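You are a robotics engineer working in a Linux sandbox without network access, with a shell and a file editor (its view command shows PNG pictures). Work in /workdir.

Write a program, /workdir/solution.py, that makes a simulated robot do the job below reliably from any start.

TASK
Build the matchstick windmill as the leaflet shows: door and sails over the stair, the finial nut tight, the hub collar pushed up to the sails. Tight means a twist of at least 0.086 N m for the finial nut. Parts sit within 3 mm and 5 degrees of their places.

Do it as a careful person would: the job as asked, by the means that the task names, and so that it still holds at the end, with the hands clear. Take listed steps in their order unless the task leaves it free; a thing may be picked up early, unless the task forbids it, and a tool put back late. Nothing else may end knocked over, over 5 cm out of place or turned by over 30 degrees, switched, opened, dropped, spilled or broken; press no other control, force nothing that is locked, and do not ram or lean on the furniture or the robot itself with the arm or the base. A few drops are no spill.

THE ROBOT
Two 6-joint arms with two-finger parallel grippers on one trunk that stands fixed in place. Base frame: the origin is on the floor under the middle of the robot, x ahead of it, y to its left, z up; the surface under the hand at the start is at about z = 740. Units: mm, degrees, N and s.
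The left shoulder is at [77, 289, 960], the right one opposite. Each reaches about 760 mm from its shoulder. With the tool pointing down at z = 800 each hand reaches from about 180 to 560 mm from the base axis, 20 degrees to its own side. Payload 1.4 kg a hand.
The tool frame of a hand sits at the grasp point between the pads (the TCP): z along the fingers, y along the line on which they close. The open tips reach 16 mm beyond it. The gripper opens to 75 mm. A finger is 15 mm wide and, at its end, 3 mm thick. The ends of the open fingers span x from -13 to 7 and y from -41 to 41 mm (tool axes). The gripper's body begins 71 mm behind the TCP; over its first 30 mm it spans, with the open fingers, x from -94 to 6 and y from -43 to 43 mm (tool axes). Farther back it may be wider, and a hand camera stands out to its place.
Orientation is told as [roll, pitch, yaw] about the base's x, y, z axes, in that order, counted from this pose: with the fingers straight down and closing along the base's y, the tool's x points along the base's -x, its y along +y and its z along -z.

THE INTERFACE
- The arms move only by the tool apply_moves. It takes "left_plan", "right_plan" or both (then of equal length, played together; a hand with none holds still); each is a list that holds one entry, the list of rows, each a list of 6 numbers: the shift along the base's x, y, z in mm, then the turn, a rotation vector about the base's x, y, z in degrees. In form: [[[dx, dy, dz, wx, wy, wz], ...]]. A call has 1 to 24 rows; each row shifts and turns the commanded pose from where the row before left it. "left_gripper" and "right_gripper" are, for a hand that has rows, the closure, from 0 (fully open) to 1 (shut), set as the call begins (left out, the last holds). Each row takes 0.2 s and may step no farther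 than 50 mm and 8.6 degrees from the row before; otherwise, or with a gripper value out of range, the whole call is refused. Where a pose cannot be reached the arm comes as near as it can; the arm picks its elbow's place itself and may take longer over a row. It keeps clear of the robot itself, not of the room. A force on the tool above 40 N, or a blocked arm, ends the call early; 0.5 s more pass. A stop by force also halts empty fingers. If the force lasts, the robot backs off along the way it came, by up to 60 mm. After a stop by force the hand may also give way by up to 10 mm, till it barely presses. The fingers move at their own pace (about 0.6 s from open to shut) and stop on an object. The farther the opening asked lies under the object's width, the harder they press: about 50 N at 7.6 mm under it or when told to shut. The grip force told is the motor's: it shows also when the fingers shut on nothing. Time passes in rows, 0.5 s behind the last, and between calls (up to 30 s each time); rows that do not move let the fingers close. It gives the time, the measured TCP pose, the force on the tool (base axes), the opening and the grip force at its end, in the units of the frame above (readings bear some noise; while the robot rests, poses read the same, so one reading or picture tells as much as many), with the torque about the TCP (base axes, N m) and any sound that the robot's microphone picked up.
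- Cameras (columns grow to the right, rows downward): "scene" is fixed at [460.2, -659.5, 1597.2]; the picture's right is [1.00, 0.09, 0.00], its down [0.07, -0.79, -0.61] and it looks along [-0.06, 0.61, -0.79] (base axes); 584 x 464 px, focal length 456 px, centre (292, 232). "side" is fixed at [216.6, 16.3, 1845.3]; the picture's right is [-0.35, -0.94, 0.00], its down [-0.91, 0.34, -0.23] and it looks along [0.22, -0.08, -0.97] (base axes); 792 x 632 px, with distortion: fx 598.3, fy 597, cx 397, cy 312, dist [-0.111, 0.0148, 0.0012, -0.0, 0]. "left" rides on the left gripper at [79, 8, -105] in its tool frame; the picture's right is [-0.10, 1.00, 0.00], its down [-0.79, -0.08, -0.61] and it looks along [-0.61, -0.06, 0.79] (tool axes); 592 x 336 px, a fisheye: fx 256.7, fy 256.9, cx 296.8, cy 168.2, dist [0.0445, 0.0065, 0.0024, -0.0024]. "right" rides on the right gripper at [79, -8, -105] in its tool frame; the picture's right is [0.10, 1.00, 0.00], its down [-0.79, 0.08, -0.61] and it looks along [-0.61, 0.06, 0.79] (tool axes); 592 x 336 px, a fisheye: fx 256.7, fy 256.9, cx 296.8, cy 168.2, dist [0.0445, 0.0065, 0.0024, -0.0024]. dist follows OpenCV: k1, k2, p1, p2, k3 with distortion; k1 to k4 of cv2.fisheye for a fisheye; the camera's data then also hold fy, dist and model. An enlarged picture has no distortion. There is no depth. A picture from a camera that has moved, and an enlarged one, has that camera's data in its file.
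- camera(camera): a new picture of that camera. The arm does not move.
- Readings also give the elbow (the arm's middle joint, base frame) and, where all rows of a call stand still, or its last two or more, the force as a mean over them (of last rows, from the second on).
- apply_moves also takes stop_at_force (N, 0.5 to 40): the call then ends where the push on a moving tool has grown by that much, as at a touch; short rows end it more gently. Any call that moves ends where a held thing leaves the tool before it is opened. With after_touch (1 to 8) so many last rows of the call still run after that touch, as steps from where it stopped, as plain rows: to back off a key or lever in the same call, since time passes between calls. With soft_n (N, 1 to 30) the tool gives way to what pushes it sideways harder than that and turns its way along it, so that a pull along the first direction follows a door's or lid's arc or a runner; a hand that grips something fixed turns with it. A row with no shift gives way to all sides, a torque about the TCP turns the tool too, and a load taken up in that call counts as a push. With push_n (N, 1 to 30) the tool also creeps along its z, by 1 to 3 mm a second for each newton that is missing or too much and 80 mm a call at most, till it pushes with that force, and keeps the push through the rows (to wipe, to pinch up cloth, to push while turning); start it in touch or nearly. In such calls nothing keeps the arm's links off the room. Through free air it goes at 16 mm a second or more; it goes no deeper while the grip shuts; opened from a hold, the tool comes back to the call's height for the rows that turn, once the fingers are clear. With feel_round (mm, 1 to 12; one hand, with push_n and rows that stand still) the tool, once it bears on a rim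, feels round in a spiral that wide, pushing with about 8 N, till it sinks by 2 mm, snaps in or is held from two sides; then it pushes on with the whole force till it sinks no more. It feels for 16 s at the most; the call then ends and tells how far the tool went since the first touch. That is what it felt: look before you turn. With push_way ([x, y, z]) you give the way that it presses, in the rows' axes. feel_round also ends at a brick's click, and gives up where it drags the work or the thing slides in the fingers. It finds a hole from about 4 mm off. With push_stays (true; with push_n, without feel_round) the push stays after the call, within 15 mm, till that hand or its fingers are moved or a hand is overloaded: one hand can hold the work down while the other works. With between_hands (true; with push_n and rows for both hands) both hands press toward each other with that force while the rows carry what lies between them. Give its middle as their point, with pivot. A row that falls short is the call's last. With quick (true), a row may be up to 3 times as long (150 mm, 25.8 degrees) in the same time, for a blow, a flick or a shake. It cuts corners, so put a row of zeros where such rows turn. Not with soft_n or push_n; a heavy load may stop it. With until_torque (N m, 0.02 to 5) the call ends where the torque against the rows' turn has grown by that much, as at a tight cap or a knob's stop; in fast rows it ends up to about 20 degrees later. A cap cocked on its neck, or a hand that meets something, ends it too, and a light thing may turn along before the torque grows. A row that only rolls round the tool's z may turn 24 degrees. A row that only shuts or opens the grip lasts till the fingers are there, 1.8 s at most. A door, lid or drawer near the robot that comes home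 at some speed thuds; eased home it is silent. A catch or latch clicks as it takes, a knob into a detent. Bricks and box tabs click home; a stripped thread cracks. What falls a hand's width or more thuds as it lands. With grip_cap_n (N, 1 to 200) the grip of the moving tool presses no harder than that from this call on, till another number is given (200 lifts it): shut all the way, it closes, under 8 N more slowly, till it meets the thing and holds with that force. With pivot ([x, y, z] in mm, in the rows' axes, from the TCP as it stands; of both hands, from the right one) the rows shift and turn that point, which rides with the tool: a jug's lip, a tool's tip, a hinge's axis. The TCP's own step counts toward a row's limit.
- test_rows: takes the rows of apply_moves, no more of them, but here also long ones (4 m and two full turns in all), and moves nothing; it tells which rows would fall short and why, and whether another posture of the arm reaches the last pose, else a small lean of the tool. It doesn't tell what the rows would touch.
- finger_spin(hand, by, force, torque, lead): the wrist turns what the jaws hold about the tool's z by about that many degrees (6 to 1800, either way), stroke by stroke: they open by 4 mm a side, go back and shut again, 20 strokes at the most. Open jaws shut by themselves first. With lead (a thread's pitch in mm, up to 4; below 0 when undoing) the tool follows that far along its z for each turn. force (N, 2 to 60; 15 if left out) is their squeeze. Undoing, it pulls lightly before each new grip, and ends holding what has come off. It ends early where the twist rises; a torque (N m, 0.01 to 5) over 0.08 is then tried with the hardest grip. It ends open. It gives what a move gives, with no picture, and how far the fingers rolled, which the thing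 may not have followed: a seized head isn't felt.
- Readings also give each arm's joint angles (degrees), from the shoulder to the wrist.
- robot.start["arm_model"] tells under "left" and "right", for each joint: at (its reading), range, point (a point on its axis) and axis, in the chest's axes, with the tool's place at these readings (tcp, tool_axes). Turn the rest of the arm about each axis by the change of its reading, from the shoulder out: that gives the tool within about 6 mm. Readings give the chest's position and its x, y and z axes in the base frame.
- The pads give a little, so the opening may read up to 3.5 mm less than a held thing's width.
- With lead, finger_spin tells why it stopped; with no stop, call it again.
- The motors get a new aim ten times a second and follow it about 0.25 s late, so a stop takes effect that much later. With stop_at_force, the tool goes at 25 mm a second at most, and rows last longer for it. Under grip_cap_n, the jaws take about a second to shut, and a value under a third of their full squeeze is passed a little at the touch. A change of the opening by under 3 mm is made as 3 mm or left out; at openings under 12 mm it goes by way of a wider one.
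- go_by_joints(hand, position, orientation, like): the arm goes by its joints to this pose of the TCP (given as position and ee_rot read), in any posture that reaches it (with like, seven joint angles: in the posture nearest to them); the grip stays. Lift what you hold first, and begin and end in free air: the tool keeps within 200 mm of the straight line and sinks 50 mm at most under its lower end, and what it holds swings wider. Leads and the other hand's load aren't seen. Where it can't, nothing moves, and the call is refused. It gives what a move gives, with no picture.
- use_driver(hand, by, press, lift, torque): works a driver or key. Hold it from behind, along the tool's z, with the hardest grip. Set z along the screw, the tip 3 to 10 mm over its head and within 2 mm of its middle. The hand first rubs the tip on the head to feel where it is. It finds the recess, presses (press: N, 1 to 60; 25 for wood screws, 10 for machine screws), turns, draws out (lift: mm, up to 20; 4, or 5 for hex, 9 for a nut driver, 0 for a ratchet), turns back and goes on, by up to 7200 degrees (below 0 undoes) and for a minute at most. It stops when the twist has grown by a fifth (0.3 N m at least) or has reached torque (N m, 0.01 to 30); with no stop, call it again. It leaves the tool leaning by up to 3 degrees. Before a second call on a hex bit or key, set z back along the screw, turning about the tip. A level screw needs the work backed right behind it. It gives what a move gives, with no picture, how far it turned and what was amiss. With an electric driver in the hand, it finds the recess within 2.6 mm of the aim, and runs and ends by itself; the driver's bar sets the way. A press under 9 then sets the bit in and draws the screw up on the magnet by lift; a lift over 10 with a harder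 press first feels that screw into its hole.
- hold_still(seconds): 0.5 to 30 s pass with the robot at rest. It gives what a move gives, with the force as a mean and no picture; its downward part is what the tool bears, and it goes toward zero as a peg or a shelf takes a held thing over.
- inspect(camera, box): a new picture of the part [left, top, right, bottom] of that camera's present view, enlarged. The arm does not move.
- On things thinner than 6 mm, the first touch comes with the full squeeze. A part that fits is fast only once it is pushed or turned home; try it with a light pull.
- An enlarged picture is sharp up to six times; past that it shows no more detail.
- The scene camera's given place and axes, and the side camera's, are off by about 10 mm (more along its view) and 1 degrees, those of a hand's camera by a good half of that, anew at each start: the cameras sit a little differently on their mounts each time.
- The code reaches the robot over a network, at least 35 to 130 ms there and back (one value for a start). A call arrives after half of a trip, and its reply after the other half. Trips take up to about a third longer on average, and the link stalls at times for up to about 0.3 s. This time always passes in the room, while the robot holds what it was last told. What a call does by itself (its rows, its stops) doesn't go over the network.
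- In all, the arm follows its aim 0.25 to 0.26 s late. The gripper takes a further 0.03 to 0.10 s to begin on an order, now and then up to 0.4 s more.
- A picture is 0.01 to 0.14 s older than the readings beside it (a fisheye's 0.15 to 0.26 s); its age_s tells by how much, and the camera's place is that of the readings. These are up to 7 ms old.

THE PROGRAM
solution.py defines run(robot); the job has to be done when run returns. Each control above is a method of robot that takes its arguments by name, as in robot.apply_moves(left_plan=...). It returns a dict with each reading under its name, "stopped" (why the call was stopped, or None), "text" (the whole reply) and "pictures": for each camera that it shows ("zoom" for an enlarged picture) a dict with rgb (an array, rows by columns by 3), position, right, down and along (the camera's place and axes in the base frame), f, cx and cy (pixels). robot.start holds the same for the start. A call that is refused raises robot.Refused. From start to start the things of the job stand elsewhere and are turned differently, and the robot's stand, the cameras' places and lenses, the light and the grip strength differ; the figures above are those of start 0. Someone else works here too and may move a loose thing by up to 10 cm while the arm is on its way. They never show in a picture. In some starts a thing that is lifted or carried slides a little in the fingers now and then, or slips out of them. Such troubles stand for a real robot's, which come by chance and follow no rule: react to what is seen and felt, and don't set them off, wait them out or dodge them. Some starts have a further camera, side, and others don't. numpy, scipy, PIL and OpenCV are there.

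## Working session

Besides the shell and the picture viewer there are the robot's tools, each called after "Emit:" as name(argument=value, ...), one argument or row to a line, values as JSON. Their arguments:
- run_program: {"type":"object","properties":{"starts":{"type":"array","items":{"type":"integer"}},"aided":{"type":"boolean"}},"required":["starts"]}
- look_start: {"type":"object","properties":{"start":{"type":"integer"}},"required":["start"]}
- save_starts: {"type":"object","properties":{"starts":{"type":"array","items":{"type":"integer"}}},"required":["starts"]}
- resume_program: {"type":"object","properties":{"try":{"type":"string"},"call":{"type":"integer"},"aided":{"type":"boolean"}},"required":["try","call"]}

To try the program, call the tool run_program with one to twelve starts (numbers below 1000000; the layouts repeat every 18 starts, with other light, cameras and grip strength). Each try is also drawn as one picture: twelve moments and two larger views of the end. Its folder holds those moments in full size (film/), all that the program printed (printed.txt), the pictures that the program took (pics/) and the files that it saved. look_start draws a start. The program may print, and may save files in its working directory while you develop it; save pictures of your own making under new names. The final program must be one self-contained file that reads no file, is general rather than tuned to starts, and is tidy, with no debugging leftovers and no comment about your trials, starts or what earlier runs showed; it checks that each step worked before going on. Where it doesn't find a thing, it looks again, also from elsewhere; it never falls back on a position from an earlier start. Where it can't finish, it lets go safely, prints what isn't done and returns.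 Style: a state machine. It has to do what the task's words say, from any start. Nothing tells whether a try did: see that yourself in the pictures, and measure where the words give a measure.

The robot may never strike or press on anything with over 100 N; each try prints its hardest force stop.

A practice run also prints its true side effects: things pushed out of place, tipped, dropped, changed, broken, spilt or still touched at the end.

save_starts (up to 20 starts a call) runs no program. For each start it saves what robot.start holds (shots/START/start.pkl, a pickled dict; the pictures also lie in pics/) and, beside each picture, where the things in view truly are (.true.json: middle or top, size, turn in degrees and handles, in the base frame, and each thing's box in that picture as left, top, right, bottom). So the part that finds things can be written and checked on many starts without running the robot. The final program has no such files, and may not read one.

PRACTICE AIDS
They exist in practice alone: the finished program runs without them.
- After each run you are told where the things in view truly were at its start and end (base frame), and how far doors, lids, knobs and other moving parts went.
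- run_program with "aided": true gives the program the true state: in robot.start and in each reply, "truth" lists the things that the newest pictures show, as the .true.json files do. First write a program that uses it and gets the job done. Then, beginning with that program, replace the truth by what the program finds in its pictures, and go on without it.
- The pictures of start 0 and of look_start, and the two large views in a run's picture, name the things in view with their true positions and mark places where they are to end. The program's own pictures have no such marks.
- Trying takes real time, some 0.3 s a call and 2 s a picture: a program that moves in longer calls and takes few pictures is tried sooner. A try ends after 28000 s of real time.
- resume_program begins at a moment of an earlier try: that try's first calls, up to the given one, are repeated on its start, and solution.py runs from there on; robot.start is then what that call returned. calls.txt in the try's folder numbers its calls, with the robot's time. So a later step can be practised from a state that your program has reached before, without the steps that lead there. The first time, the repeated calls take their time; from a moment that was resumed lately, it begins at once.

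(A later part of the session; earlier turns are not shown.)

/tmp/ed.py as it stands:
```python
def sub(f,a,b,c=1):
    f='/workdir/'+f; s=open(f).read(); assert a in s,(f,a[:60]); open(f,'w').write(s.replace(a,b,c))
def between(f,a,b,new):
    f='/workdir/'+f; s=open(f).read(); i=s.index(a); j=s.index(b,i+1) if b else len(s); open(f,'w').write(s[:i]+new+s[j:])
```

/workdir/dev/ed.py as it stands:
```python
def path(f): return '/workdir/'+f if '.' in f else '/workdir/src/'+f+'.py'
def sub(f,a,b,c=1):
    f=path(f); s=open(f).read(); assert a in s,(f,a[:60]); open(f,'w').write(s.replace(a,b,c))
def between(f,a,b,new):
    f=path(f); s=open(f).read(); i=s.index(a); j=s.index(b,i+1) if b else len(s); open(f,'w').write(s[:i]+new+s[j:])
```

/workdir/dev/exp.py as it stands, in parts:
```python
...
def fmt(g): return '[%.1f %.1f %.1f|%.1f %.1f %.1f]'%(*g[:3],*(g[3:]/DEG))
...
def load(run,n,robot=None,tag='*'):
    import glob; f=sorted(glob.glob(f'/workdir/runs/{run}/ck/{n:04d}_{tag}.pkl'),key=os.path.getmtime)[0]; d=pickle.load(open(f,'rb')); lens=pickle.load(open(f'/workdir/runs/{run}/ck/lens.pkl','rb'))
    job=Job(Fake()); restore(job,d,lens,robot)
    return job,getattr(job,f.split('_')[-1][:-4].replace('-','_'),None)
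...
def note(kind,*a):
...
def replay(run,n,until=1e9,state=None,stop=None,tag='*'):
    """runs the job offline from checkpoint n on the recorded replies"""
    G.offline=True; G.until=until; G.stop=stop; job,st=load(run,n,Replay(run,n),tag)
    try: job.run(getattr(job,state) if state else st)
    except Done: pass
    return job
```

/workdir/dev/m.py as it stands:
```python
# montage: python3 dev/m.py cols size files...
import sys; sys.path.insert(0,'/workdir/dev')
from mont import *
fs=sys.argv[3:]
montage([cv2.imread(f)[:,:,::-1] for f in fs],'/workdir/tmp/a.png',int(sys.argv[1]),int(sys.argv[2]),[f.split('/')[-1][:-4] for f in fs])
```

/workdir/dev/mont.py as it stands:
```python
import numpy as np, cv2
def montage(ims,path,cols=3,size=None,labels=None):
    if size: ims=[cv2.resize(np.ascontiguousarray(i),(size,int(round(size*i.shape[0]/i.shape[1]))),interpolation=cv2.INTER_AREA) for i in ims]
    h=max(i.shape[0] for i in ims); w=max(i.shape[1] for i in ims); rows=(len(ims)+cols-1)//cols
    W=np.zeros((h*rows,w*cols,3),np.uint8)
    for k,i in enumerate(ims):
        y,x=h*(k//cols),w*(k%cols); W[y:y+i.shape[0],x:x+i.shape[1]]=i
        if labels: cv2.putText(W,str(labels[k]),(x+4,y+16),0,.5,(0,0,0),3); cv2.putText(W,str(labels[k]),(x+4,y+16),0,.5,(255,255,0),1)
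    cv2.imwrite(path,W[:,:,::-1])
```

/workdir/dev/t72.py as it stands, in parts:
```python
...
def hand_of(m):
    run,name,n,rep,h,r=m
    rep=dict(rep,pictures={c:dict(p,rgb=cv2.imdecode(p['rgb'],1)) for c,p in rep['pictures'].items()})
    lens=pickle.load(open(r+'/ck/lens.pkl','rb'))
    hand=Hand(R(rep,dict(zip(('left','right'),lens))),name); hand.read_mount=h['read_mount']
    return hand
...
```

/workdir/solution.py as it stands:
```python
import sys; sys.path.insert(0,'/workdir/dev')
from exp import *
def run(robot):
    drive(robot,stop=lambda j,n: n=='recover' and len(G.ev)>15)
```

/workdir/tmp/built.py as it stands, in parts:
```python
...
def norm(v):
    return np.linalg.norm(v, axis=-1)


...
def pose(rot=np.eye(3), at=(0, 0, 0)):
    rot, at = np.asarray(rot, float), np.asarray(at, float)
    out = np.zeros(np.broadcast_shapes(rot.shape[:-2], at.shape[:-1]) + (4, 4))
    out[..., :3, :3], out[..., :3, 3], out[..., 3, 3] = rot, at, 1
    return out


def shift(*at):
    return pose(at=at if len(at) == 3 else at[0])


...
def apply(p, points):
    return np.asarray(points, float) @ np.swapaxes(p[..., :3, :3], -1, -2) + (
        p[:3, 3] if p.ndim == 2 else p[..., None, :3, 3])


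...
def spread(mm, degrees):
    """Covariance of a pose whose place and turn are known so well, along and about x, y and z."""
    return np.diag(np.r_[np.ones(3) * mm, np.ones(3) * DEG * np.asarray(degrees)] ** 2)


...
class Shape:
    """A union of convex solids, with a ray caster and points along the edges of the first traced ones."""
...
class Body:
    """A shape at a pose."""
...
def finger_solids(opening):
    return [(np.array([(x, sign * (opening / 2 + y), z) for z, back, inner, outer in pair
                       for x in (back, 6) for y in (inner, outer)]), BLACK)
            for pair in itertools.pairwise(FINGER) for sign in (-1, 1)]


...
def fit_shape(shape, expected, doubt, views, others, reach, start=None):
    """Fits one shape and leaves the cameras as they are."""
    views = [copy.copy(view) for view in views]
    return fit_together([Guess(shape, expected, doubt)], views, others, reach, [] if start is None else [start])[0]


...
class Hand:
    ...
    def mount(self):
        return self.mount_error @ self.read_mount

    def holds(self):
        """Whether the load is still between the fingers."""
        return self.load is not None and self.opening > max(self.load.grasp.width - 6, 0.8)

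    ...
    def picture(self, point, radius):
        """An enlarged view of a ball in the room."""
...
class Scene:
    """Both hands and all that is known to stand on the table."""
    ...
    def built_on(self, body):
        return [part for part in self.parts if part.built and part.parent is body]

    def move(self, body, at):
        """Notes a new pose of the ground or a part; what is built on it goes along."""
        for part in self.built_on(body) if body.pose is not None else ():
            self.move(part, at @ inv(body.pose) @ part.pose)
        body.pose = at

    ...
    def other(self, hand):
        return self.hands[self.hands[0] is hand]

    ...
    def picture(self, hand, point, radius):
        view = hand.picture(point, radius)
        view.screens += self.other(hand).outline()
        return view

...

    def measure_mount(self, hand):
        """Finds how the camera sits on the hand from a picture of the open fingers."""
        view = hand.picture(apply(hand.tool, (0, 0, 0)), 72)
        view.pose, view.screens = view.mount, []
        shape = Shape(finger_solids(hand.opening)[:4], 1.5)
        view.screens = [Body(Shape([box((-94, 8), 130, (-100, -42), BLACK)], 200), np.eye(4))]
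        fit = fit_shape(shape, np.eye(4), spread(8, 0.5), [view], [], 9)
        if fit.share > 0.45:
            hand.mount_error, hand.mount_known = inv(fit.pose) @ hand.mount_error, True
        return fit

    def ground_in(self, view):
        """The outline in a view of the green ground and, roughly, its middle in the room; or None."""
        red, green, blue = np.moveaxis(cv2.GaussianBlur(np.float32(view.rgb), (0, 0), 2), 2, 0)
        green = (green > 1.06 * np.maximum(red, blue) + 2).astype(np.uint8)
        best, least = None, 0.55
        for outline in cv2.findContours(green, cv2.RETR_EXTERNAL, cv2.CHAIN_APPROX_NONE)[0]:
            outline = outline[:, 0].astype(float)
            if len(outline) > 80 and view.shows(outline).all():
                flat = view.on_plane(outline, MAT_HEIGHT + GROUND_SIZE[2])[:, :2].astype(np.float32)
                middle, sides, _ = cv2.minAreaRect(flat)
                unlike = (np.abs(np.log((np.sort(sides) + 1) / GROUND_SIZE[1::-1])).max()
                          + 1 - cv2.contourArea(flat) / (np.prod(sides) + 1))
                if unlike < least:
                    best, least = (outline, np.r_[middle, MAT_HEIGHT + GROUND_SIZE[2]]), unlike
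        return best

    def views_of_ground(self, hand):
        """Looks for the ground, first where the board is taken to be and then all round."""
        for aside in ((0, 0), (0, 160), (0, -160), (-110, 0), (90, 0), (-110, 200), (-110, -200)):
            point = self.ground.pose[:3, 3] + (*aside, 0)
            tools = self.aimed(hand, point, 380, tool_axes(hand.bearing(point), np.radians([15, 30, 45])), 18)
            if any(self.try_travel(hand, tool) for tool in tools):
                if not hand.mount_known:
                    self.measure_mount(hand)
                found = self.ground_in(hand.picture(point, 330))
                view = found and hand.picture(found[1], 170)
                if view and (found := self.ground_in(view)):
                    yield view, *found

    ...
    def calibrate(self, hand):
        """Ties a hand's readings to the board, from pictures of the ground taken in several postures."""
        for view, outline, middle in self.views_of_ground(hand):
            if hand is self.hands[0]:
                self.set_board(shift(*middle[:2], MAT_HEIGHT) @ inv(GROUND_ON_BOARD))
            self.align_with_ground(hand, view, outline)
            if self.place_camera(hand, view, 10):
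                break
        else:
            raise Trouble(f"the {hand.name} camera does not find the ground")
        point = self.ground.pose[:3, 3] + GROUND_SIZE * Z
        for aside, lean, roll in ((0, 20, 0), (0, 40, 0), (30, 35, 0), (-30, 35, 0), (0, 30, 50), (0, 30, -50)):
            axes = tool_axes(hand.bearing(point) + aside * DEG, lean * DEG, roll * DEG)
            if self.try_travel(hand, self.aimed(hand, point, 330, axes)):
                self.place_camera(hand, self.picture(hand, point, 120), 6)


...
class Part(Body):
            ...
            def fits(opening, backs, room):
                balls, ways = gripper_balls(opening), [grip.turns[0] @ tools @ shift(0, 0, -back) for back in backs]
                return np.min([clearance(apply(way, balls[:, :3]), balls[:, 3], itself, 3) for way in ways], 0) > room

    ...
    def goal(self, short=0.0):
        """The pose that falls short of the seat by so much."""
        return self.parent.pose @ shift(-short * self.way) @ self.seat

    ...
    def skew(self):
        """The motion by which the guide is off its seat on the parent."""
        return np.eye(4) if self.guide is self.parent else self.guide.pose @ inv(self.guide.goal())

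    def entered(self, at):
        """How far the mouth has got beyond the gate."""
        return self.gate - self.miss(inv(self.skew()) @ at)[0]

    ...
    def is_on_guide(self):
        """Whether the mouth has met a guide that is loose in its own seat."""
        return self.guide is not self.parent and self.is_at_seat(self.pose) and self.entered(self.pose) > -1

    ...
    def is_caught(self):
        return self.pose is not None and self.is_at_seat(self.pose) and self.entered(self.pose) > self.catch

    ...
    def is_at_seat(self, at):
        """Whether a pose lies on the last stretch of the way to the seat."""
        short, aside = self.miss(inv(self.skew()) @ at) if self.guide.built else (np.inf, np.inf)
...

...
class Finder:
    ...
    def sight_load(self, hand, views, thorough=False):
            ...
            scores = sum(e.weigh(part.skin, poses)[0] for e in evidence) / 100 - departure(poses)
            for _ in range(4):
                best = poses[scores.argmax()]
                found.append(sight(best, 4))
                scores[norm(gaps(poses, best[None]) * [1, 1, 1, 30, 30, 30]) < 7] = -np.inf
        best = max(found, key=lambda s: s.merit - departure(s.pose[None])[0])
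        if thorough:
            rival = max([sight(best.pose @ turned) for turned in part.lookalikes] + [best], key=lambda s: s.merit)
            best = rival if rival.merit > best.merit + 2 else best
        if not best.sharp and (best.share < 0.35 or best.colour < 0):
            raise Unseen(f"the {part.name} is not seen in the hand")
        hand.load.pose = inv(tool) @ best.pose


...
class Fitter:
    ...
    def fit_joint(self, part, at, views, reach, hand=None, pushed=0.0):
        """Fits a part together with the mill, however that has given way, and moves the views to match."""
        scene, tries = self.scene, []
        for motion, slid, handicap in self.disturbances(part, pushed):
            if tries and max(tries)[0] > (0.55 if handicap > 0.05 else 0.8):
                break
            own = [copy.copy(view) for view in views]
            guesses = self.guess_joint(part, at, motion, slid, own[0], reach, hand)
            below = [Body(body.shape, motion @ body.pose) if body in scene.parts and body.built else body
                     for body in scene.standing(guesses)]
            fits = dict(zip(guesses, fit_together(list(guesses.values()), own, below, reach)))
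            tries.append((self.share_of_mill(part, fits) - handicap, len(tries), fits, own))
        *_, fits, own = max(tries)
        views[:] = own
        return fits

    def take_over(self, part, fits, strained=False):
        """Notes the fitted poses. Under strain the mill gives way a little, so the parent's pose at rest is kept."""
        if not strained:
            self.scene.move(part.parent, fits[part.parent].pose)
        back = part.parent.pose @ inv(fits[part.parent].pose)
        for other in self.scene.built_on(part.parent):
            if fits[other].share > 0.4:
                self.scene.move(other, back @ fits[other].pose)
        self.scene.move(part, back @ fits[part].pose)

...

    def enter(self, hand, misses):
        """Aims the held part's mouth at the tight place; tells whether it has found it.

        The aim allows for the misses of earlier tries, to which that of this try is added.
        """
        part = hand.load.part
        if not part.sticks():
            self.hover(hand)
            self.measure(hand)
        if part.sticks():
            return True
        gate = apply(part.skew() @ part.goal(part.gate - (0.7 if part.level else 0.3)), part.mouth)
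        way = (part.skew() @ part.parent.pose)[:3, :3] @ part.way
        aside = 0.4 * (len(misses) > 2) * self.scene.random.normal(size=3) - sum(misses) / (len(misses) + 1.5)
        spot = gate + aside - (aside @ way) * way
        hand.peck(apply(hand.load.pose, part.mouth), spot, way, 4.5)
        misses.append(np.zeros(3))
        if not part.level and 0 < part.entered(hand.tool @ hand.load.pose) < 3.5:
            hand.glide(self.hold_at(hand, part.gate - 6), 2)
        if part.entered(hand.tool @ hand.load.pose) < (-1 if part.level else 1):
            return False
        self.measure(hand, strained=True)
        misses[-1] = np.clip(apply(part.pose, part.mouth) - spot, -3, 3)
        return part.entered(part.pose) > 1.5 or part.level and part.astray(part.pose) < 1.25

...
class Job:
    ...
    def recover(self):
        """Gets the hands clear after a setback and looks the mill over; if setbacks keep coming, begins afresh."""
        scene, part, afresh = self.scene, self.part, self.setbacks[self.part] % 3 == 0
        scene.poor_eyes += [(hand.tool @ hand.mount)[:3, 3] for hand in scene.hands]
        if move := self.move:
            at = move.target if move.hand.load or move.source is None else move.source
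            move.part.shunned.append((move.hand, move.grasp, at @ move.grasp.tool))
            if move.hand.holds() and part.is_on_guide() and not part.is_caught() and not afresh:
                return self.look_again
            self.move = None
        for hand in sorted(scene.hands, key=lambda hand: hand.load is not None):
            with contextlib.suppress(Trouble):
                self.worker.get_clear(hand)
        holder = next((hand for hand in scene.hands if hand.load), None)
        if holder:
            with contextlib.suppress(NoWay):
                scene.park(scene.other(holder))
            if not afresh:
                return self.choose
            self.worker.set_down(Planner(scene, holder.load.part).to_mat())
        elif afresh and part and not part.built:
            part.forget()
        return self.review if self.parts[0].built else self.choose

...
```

```bash
cd /workdir/dev; export OMP_NUM_THREADS=1 OPENBLAS_NUM_THREADS=1; python3 - <<'E'
from ed import *
between('h_scene','    def measure_mount(self, hand):','    def ground_in(','''    def measure_mount(self, hand):
        """Finds how the camera sits on the hand from a picture of the open fingers, if that shows them well."""
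        view = hand.picture(apply(hand.tool, (0, 0, 0)), 80)
        view.pose, view.screens = view.mount, [Body(Shape([box((-94, 8), 130, (-100, -42), BLACK)], 200), np.eye(4))]
        shape = Shape(finger_solids(hand.opening)[:4], 1.5)
        starts = [view.mount[:3, :3] @ (x, y, 0) for x, y in itertools.product((0, -9, 9), repeat=2)]
        fit = max((fit_shape(shape, np.eye(4), spread(8, 0.5), [view], [], 9, shift(start)) for start in starts),
                  key=lambda fit: fit.share * fit.count)
        note('mount', fit.share, fit.count)  #dev
        if fit.share > 0.65:
            hand.mount_error, hand.mount_known = inv(fit.pose) @ hand.mount_error, True
        return fit  #dev

''')
sub('h_scene','''                if not hand.mount_known:
                    self.measure_mount(hand)
                found = self.ground_in(hand.picture(point, 330))
''','''                if not hand.mount_known:
                    self.measure_mount(hand)
                found = hand.mount_known and self.ground_in(hand.picture(point, 330))
''')
sub('h_scene','camera does not find the ground','camera does not find its fingers and the ground')
E
cat > t73.py <<'E'
from t72 import *
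builtins.note=lambda *a: None
rng=np.random.default_rng(1); bad=0; N=0; sh=[]
for m in M:
    hand=hand_of(m); t=time.time(); fit=Scene.measure_mount(None,hand); t=time.time()-t; sh.append(fit.share)
    true=hand.mount
    d=gap(hand.mount_error,m[4]['mount_error'])
    if fit.share<0.8 or norm(d[:3])>0.8: print(m[0],m[1],'%.2f/%d'%(fit.share,fit.count),fmt(gap(np.eye(4),inv(fit.pose))),'rec',fmt(gap(np.eye(4),m[4]['mount_error'])))
    hand=hand_of(m); e=true[:3,:3]@(rng.normal(size=3)*[6,6,10]); hand.mount_error=shift(e)@true@inv(hand.read_mount)
    fit=Scene.measure_mount(None,hand); d=gap(hand.mount,true); N+=1
    if norm(d[:3])>1.5: print('   stress',(e@true[:3,:3]).round(),'%.2f'%fit.share,hand.mount_known,fmt(d))
print(np.percentile(sh,[0,2,5,10,25,50,75,100]).round(2).tolist(),t)
E
time python3 t73.py
```

```text
041_start38 right 0.78/132 [-8.7 2.3 0.7|-0.0 0.2 0.0] rec [-8.7 2.3 0.7|-0.0 0.2 0.0]
061_start106 right 0.35/46 [2.3 -4.1 4.4|-0.1 -0.0 0.1] rec [0.0 0.0 0.0|0.0 0.0 0.0]
   stress [-1. -8. -0.] 0.38 False [-6.8 1.4 -4.9|0.0 0.0 -0.0]
   stress [  3.  10. -23.] 0.45 False [-5.9 -3.6 23.9|-0.0 0.0 -0.0]
061_start99 right 0.77/106 [-2.5 2.5 4.2|-0.1 -0.1 0.2] rec [-2.5 2.5 4.2|-0.1 -0.1 0.2]
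[0.35, 0.8, 0.83, 0.85, 0.87, 0.95, 0.98, 1.0] 0.3690910339355469
real	1m50.541s
user	1m42.535s
sys	0m1.470s
```

```bash
cd /workdir; grep -n "^8[5-9][0-9] " runs/061_start90/log.txt | cut -c1-230 | head -60; ls runs/061_start90/o | grep -E "^08[56]"; python3 dev/m.py 2 700 runs/061_start90/o/0866_joint0* runs/061_start90/o/0866_joint1*
```

```text
615:855  peck 6.8 [-0.9 -0.1 -0.2]
616:857  joint own [0.1 0.3 0.6|-0.1 -0.3 0.0] 0.80 par [6.7 0.5 1.1|-0.2 2.7 -1.6] 0.76 hand [0.2 0.4 0.6|-0.1 -0.1 0.1] 0.47 1.0 0.0 0.0 0.7 0.7 0.6
617:857   rel* [-0.7 5.8 -4.5|-0.7 -4.2 3.1]
618:857  entered -0.7 7.4
619:860  joint own [0.3 0.9 -0.2|-0.0 0.1 0.1] 0.84 par [-0.1 -0.1 0.2|-0.0 0.0 -0.1] 0.90 hand [0.4 0.8 -0.3|0.0 -0.0 0.1] 0.52 1.0 0.0 0.0 0.6 0.6 0.6
620:860   rel [-2.2 1.0 1.1|-0.0 0.1 0.2]
621:864  peck 6.3 [-1.2  1.1 -0.8]
622:866  joint own [0.2 -0.3 0.5|0.4 -0.2 -0.0] 0.79 par [-0.8 0.4 0.0|-0.1 -0.1 -3.8] 0.89 hand [1.6 -0.4 -0.1|0.3 0.0 0.1] 0.53 1.0 0.0 0.0 0.6 0.5 0.2
623:866  joint own [0.1 -0.3 0.9|0.1 -0.3 0.1] 0.79 par [-1.0 0.3 -0.0|-0.2 0.4 -4.2] 0.73 hand [0.3 -0.4 0.5|0.1 0.1 0.1] 0.41 1.0 0.0 0.0 0.6 0.6 0.3
624:866 !! the hub collar and its seat are not seen well measure<enter<<genexpr><join<run
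625:866 == recover hub collar 3049s
626:871 == plan hub collar 3171s
627:871  plan L cost 4.1 w 22 open None 38 lean 51 q [ 46.  13. 113.  11. 122.  34.]
628:871 == present hub collar 3171s
629:875  joint own [-0.7 0.4 0.3|0.1 0.0 0.0] 0.48 par [-0.9 -1.0 0.0|-0.0 -1.2 -1.4] 0.48 hand [-0.1 0.3 -0.3|0.1 0.1 0.0] 0.51 0.7 0.0 0.0 0.1 0.2 0.1
630:875  joint own [-0.4 -0.2 0.6|0.1 -0.1 -0.1] 0.47 par [-1.9 1.3 0.1|0.4 -0.9 0.2] 0.26 hand [0.1 -0.3 -0.0|0.1 0.1 -0.1] 0.52 0.8 0.0 0.0 0.2 0.2 0.1
631:875  load [-0.9 0.1 0.4|0.0 1.3 0.1] s0.57 c-0.4 n5 cam 0.00/0 0.69/118
632:875 !! the hub collar is not seen in the hand sight_load<measure<watch_joint<present<present
633:875 == recover hub collar 3214s
634:878 == plan hub collar 3301s
635:878  plan L cost 13.1 w 22 open None 38 lean 51 q [ 46.  13. 113.  11. 122.  34.]
636:878 == present hub collar 3301s
637:882  joint own [1.3 0.3 -1.0|0.0 0.2 0.0] 0.47 par [-0.3 -0.5 -0.1|0.1 -0.5 -1.2] 0.31 hand [0.8 0.3 -0.9|0.0 -0.0 0.0] 0.47 0.8 0.6 0.5 0.1 0.2 0.1
638:882  joint own [1.4 0.4 -1.0|0.2 0.1 -0.0] 0.45 par [-0.9 -0.8 -0.1|0.2 -0.3 -1.9] 0.39 hand [0.8 0.5 -0.9|0.1 -0.0 0.0] 0.47 0.8 0.6 0.4 0.0 0.3 0.1
639:882  load [0.4 -0.1 -0.1|0.0 -0.4 -0.2] s0.73 c0.6 n1 cam 0.00/0 0.83/209
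640:882  joint own [0.4 0.4 -0.1|0.1 0.3 -0.0] 0.49 par [0.1 0.2 -0.1|0.1 -0.5 -0.2] 0.25 hand [1.0 0.5 -0.9|0.1 -0.0 0.1] 0.47 0.8 0.7 0.2 0.2 0.3 0.1
641:882 !! the hub collar and its seat are not seen well measure<watch_joint<present<present<run
642:882 == recover hub collar 3350s
643:886   <apply_moves> heard: thud
644:889  load [-0.0 -1.6 -0.4|0.4 0.1 -0.2] s1.00 c-0.7 n5 cam 1.00/3
645:895  confirm [-0.1 -0.1 0.0|0.0 0.0 0.2] s0.13 c-1.0 cam 0.95/18
646:895  seen hub collar [-145.8  -62.6    7.7] up [0.71, 0.71, -0.02] s0.52 c0.6 lead 0.4 n1
647:895 == review hub collar 3537s
0857_joint0_hub .jpg
0857_joint1_hub .jpg
0860_joint0_hub .jpg
0860_joint1_hub .jpg
0866_joint0_hub .jpg
0866_joint1_hub .jpg
```

```bash
cd /workdir; export OMP_NUM_THREADS=1; python3 dev/m.py 3 600 tmp/o/0001_mount.jpg runs/061_start90/o/0866_joint0* runs/061_start90/o/0866_joint1*
```

```text
(no output)
```

View /workdir/tmp/a.png

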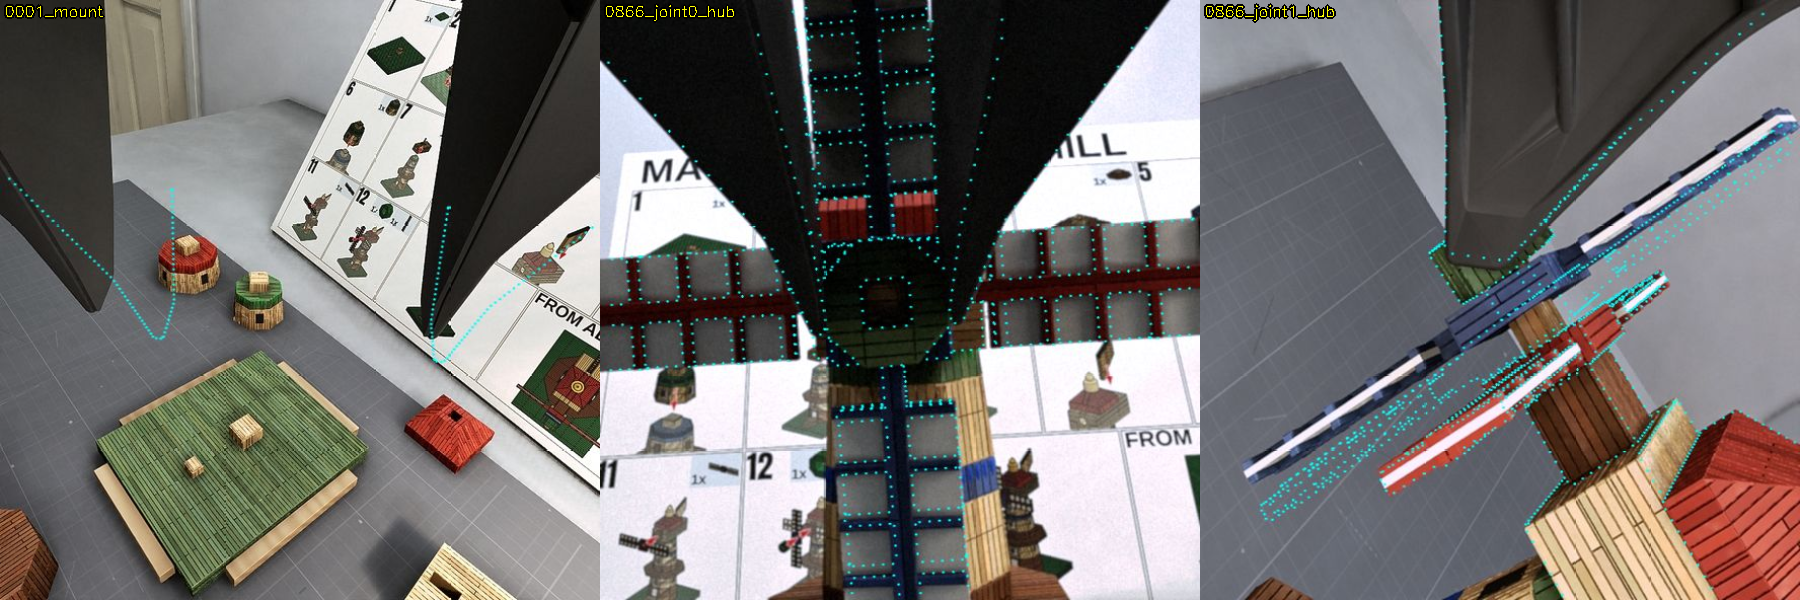

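```bash
cd /workdir/dev; export OMP_NUM_THREADS=1 OPENBLAS_NUM_THREADS=1; python3 - <<'E'
from ed import *
between('h_scene','        starts = [view.mount[:3, :3] @ (x, y, 0)','    def ground_in(','''        steps, fits = np.array(list(itertools.product((0, -9, 9), (0, -9, 9), (0, -18, 18)))), []
        for step in steps[np.argsort(norm(steps))]:
            fits.append(fit_shape(shape, shift(view.mount[:3, :3] @ step), spread(8, 0.5), [view], [], 9))
            if fits[-1].share > 0.8:
                break
        fit = max(fits, key=lambda fit: fit.share)
        note('mount', fit.share, fit.count, len(fits))  #dev
        if fit.share > 0.65:
            hand.mount_error, hand.mount_known = inv(fit.pose) @ hand.mount_error, True
        return fit  #dev

''')
E
sed -i 's/\*\[6,6,10\]/*[8,8,13]/' t73.py; time python3 t73.py; cd ..; grep -h " load \[" runs/0[4-6]*/log.txt | awk -F'[|\\]]' '{split($2,a," "); r=sqrt(a[1]^2+a[2]^2+a[3]^2); if (r>30) print}' | wc -l;  grep " load \[" runs/0[5-6]*/log.txt | awk -F'[|\\]]' '{split($2,a," "); r=sqrt(a[1]^2+a[2]^2+a[3]^2); if (r>30) print}' | cut -c6-140 | head -40
```

```text
   stress [-22. -15.  -2.] 0.42 False [-15.4 20.3 -7.4|-0.0 0.0 -0.0]
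041_start38 right 0.78/131 [-8.7 2.3 0.7|-0.0 0.2 0.0] rec [-8.7 2.3 0.7|-0.0 0.2 0.0]
   stress [ 12. -12. -32.] 0.64 False [-28.0 -14.9 17.8|0.0 -0.0 0.0]
   stress [ 23.   7. -15.] 0.34 False [-5.8 -22.5 16.0|-0.0 -0.0 0.0]
   stress [25. -6. -9.] 0.29 False [-12.5 -23.7 4.3|0.0 0.0 -0.0]
061_start106 right 0.86/92 [-8.9 -8.1 23.7|-0.2 -0.0 0.1] rec [0.0 0.0 0.0|0.0 0.0 0.0]
061_start99 right 0.79/108 [-2.5 2.6 4.1|-0.1 -0.1 0.2] rec [-2.5 2.5 4.2|-0.1 -0.1 0.2]
[0.78, 0.82, 0.83, 0.85, 0.87, 0.95, 0.98, 1.0] 1.028810739517212
2
061_start106/log.txt:302  load [-0.1 0.2 26.3|-179.5 -1.7 -1.0] s0.53 c1.6 n5 cam 0.93/85 0.42/88
061_start85/log.txt:95  load [0.2 0.0 0.9|0.7 -0.6 90.2] s0.79 c2.3 n1 cam 0.87/275 0.82/292
real	0m49.084s
user	0m47.129s
sys	0m1.160s
```

```bash
cd /workdir/dev; export OMP_NUM_THREADS=1 OPENBLAS_NUM_THREADS=1; python3 - <<'E'
from ed import *
between('h_scene','        steps, fits = np.array(list(itertools.product((0, -9, 9)','        fit = max(fits, key=lambda fit: fit.share)','''        steps, fits = np.array(list(itertools.product(range(-2, 3), repeat=3))), []
        for step in steps[np.argsort(norm(steps))] * [9, 9, 15]:
            fits.append(fit_shape(shape, shift(view.mount[:3, :3] @ step), spread(8, 0.5), [view], [], 9))
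            if fits[-1].share > 0.75:
                break
''')
sub('k_find',"best = rival if rival.merit > best.merit + 2 else best","best = rival if rival.merit > best.merit + 2 and rival.share > 0.58 else best")
sub('l_work','''        *_, fits, own = max(tries)
        views[:] = own
''','''        *_, fits, own = max(tries)
        views[:] = own
        self.follow_sails(part, fits, views)
''')
sub('l_work','''    def take_over(self, part, fits, strained=False):''','''    def follow_sails(self, part, fits, views):
        """Looks along the shaft for a sail that is not seen where it was, for it slides easily."""
        sails = [other for other in self.scene.built_on(part.parent) if other.guide is not other.parent]
        for sail in [sail for sail in sails if fits[sail].share < 0.45 and fits[sail].expected > 40]:
            others = [Body(body.shape, fits[body].pose) for body in self.scene.parts if body in fits and body != sail]
            way = fits[part.parent].pose[:3, :3] @ sail.way
            best = max((fit_shape(sail.shape, shift(step * way) @ fits[sail].pose, spread(1.5, 2), views, others, 3)
                        for step in (-12, -8, -4, 4, 8)), key=lambda fit: fit.share)
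            note('sail', sail.name, int(100 * fits[sail].share), int(100 * best.share), gap(fits[sail].pose, best.pose)[:3])  #dev
            if best.share > max(0.45, fits[sail].share + 0.15):
                fits[sail] = best

    def take_over(self, part, fits, strained=False):''')
sub('l_work','''    def enter(self, hand, misses):''','''    def feel_guide(self, hand):
        """Takes from the readings that a held part has met its guide. Only a picture can tell that it is caught."""
        part, at = hand.load.part, hand.tool @ hand.load.pose
        if part.is_at_seat(at) and not (part.is_at_seat(part.pose) and part.entered(part.pose) > part.entered(at)):
            part.pose = part.skew() @ part.goal(part.gate - min(part.entered(at), part.catch - 0.5))

    def enter(self, hand, misses):''')
sub('n_job','''            if move.hand.holds() and part.is_on_guide() and not part.is_caught() and not afresh:
                return self.look_again
''','''            if move.hand.holds() and part.level and not part.is_caught() and not afresh:
                self.worker.feel_guide(move.hand)
                if part.is_on_guide():
                    return self.look_again
''')
E
cat > t74.py <<'E'
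from exp import *
import glob
run=sys.argv[1]; n=int(sys.argv[2]); until=int(sys.argv[3])
replay(run,n,until)
E
ls ../runs/061_start90/ck | grep -E "^08[3-6]"; grep -n "^8[3-5][0-9] " ../runs/061_start90/log.txt | cut -c1-200 | head -30
```

```text
0838_plan.pkl
0838_present.pkl
0845_join.pkl
0866_recover.pkl
601:832  confirm [-0.2 -1.0 -0.0|-0.0 0.0 -0.4] s0.89 c0.6 cam 0.73/11
602:834  missed [3.5 -1.7 1.6|0.2 0.4 -0.1]
603:835  closed 21.1 22
604:838  load [0.0 -0.8 0.4|0.5 0.1 -0.3] s0.88 c-0.6 n5 cam 0.64/7
605:838 == plan hub collar 2935s
606:838  plan L cost 1.8 w 22 open None 38 lean 52 q [ 47.  13. 114.   9. 122.  33.]
607:838 == present hub collar 2935s
608:845  joint own [-0.7 1.0 0.1|-0.1 -0.3 0.4] 0.89 par [-1.5 0.3 0.3|0.2 0.3 0.3] 0.89 hand [-0.7 1.0 -0.1|-0.0 0.0 0.0] 0.54 1.0 0.0 0.0 0.7 0.6 0.6
609:845  load [0.1 0.4 0.2|0.1 -0.3 1.0] s0.89 c1.1 n1 cam 0.00/0 0.88/333
610:845  joint own [0.1 0.8 -0.2|-0.1 -0.0 0.4] 0.85 par [-1.4 0.4 0.2|0.1 0.3 0.2] 0.84 hand [-0.9 1.2 -0.1|-0.0 0.1 -0.0] 0.49 1.0 0.0 0.0 0.7 0.6 0.6
611:845   rel [-9.2 1.6 -1.6|0.0 1.0 0.2]
612:845 == join hub collar 2955s
613:848  joint own [-0.4 -0.0 -0.3|-0.1 -0.0 0.2] 0.84 par [-0.1 0.3 0.1|0.0 0.1 -0.1] 0.90 hand [-0.7 0.0 -0.3|-0.1 0.0 -0.0] 0.55 1.0 0.0 0.0 0.7 0.6 0.6
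614:848   rel [-5.7 1.9 -4.9|0.2 0.7 -0.1]
615:855  peck 6.8 [-0.9 -0.1 -0.2]
616:857  joint own [0.1 0.3 0.6|-0.1 -0.3 0.0] 0.80 par [6.7 0.5 1.1|-0.2 2.7 -1.6] 0.76 hand [0.2 0.4 0.6|-0.1 -0.1 0.1] 0.47 1.0 0.0 0.0 0.7 0.7 0.6
617:857   rel* [-0.7 5.8 -4.5|-0.7 -4.2 3.1]
618:857  entered -0.7 7.4
```

```bash
cd /workdir/dev; export OMP_NUM_THREADS=1 OPENBLAS_NUM_THREADS=1; time python3 t74.py 061_start90 845 867 | cut -c1-220; cd ..; python3 dev/m.py 2 600 tmp/o/0866_joint0* tmp/o/0866_joint1*
```

```text
845 == join hub collar 9s
848  joint own [-0.4 -0.0 -0.3|-0.1 -0.0 0.2] 0.84 par [-0.1 0.3 0.1|0.0 0.1 -0.1] 0.90 hand [-0.7 0.0 -0.3|-0.1 0.0 -0.0] 0.55 1.0 0.0 0.0 0.7 0.6 0.6
848   rel [-5.7 1.9 -4.9|0.2 0.7 -0.1]
855  peck 6.8 [-0.9 -0.1 -0.2]
857  joint own [0.1 0.3 0.6|-0.1 -0.3 0.0] 0.80 par [6.7 0.5 1.1|-0.2 2.7 -1.6] 0.76 hand [0.2 0.4 0.6|-0.1 -0.1 0.1] 0.47 1.0 0.0 0.0 0.7 0.7 0.6
857   rel* [-0.7 5.8 -4.5|-0.7 -4.2 3.1]
857  entered -0.7 7.4
860  joint own [0.3 0.9 -0.2|-0.0 0.1 0.1] 0.84 par [-0.1 -0.1 0.2|-0.0 0.0 -0.1] 0.90 hand [0.4 0.8 -0.3|0.0 -0.0 0.1] 0.52 1.0 0.0 0.0 0.6 0.6 0.6
860   rel [-2.2 1.0 1.1|-0.0 0.1 0.2]
864  peck 6.3 [-1.2  1.1 -0.8]
866  sail blue sail 23 40 [-6.2  0.8  0.9]
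866  joint own [0.2 -0.3 0.5|0.4 -0.2 -0.0] 0.79 par [-0.8 0.4 0.0|-0.1 -0.1 -3.8] 0.89 hand [1.6 -0.4 -0.1|0.3 0.0 0.1] 0.53 1.0 0.0 0.0 0.6 0.5 0.2
866  sail blue sail 25 65 [-5.1  0.3  0.6]
866  joint own [0.1 -0.3 0.9|0.1 -0.3 0.1] 0.79 par [-1.0 0.3 -0.0|-0.2 0.4 -4.2] 0.73 hand [0.3 -0.4 0.5|0.1 0.1 0.1] 0.41 1.0 0.0 0.0 0.6 0.6 0.7
866   rel* [6.2 0.7 1.1|-0.9 -0.9 5.5]
866  entered 6.2 1.3
diverged at 867 go_by_joints apply_moves
real	0m43.547s
user	0m41.967s
sys	0m0.382s
```

View /workdir/tmp/a.png

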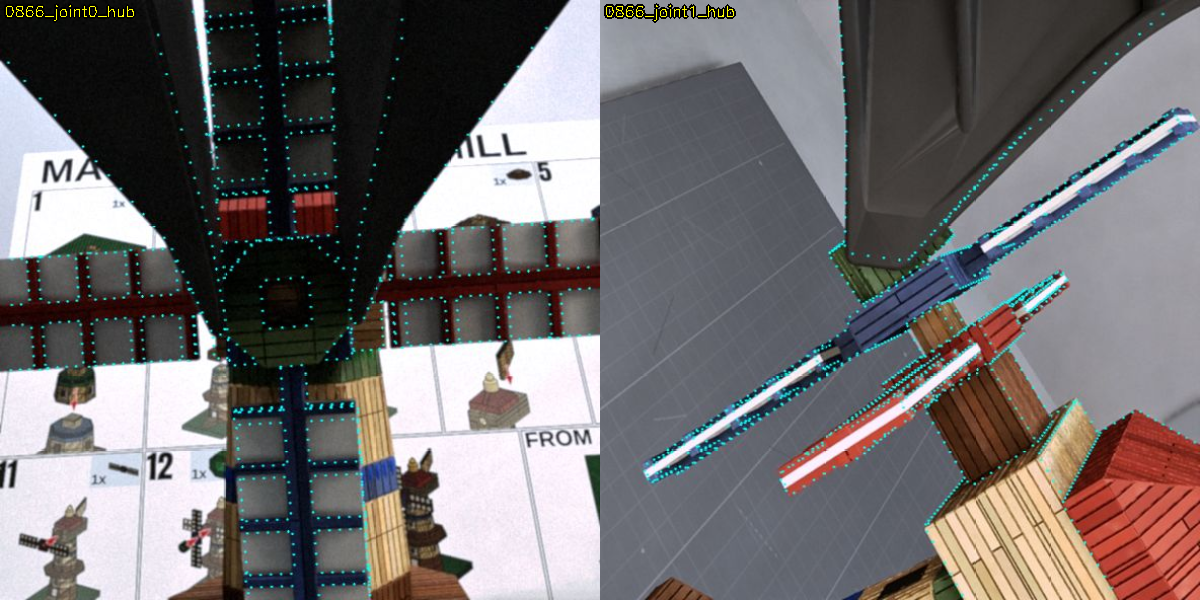

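```bash
cd /workdir/dev; export OMP_NUM_THREADS=1 OPENBLAS_NUM_THREADS=1; python3 - <<'E'
from ed import *
sub('l_work',"best.share > max(0.45, fits[sail].share + 0.15)","best.share > max(0.38, fits[sail].share + 0.15)")
E
cd ..; rm -rf tmp/src_062; cp -r src tmp/src_062; python3 build.py solution.py; grep -n "def measure_mount" -A18 solution.py; python3 -c "
import solution"
```

```text
unused names: []
unused members: []
long lines: 0 lines 3558
1672:    def measure_mount(self, hand):
1673-        """Finds how the camera sits on the hand from a picture of the open fingers, if that shows them well."""
1674-        view = hand.picture(apply(hand.tool, (0, 0, 0)), 80)
1675-        view.pose, view.screens = view.mount, [Body(Shape([box((-94, 8), 130, (-100, -42), BLACK)], 200), np.eye(4))]
1676-        shape = Shape(finger_solids(hand.opening)[:4], 1.5)
1677-        steps, fits = np.array(list(itertools.product(range(-2, 3), repeat=3))), []
1678-        for step in steps[np.argsort(norm(steps))] * [9, 9, 15]:
1679-            fits.append(fit_shape(shape, shift(view.mount[:3, :3] @ step), spread(8, 0.5), [view], [], 9))
1680-            if fits[-1].share > 0.75:
1681-                break
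1682-        fit = max(fits, key=lambda fit: fit.share)
1683-        if fit.share > 0.65:
1684-            hand.mount_error, hand.mount_known = inv(fit.pose) @ hand.mount_error, True
1685-
1686-    def ground_in(self, view):
1687-        """The outline in a view of the green ground and, roughly, its middle in the room; or None."""
1688-        red, green, blue = np.moveaxis(cv2.GaussianBlur(np.float32(view.rgb), (0, 0), 2), 2, 0)
1689-        green = (green > 1.06 * np.maximum(red, blue) + 2).astype(np.uint8)
1690-        best, least = None, 0.55
```

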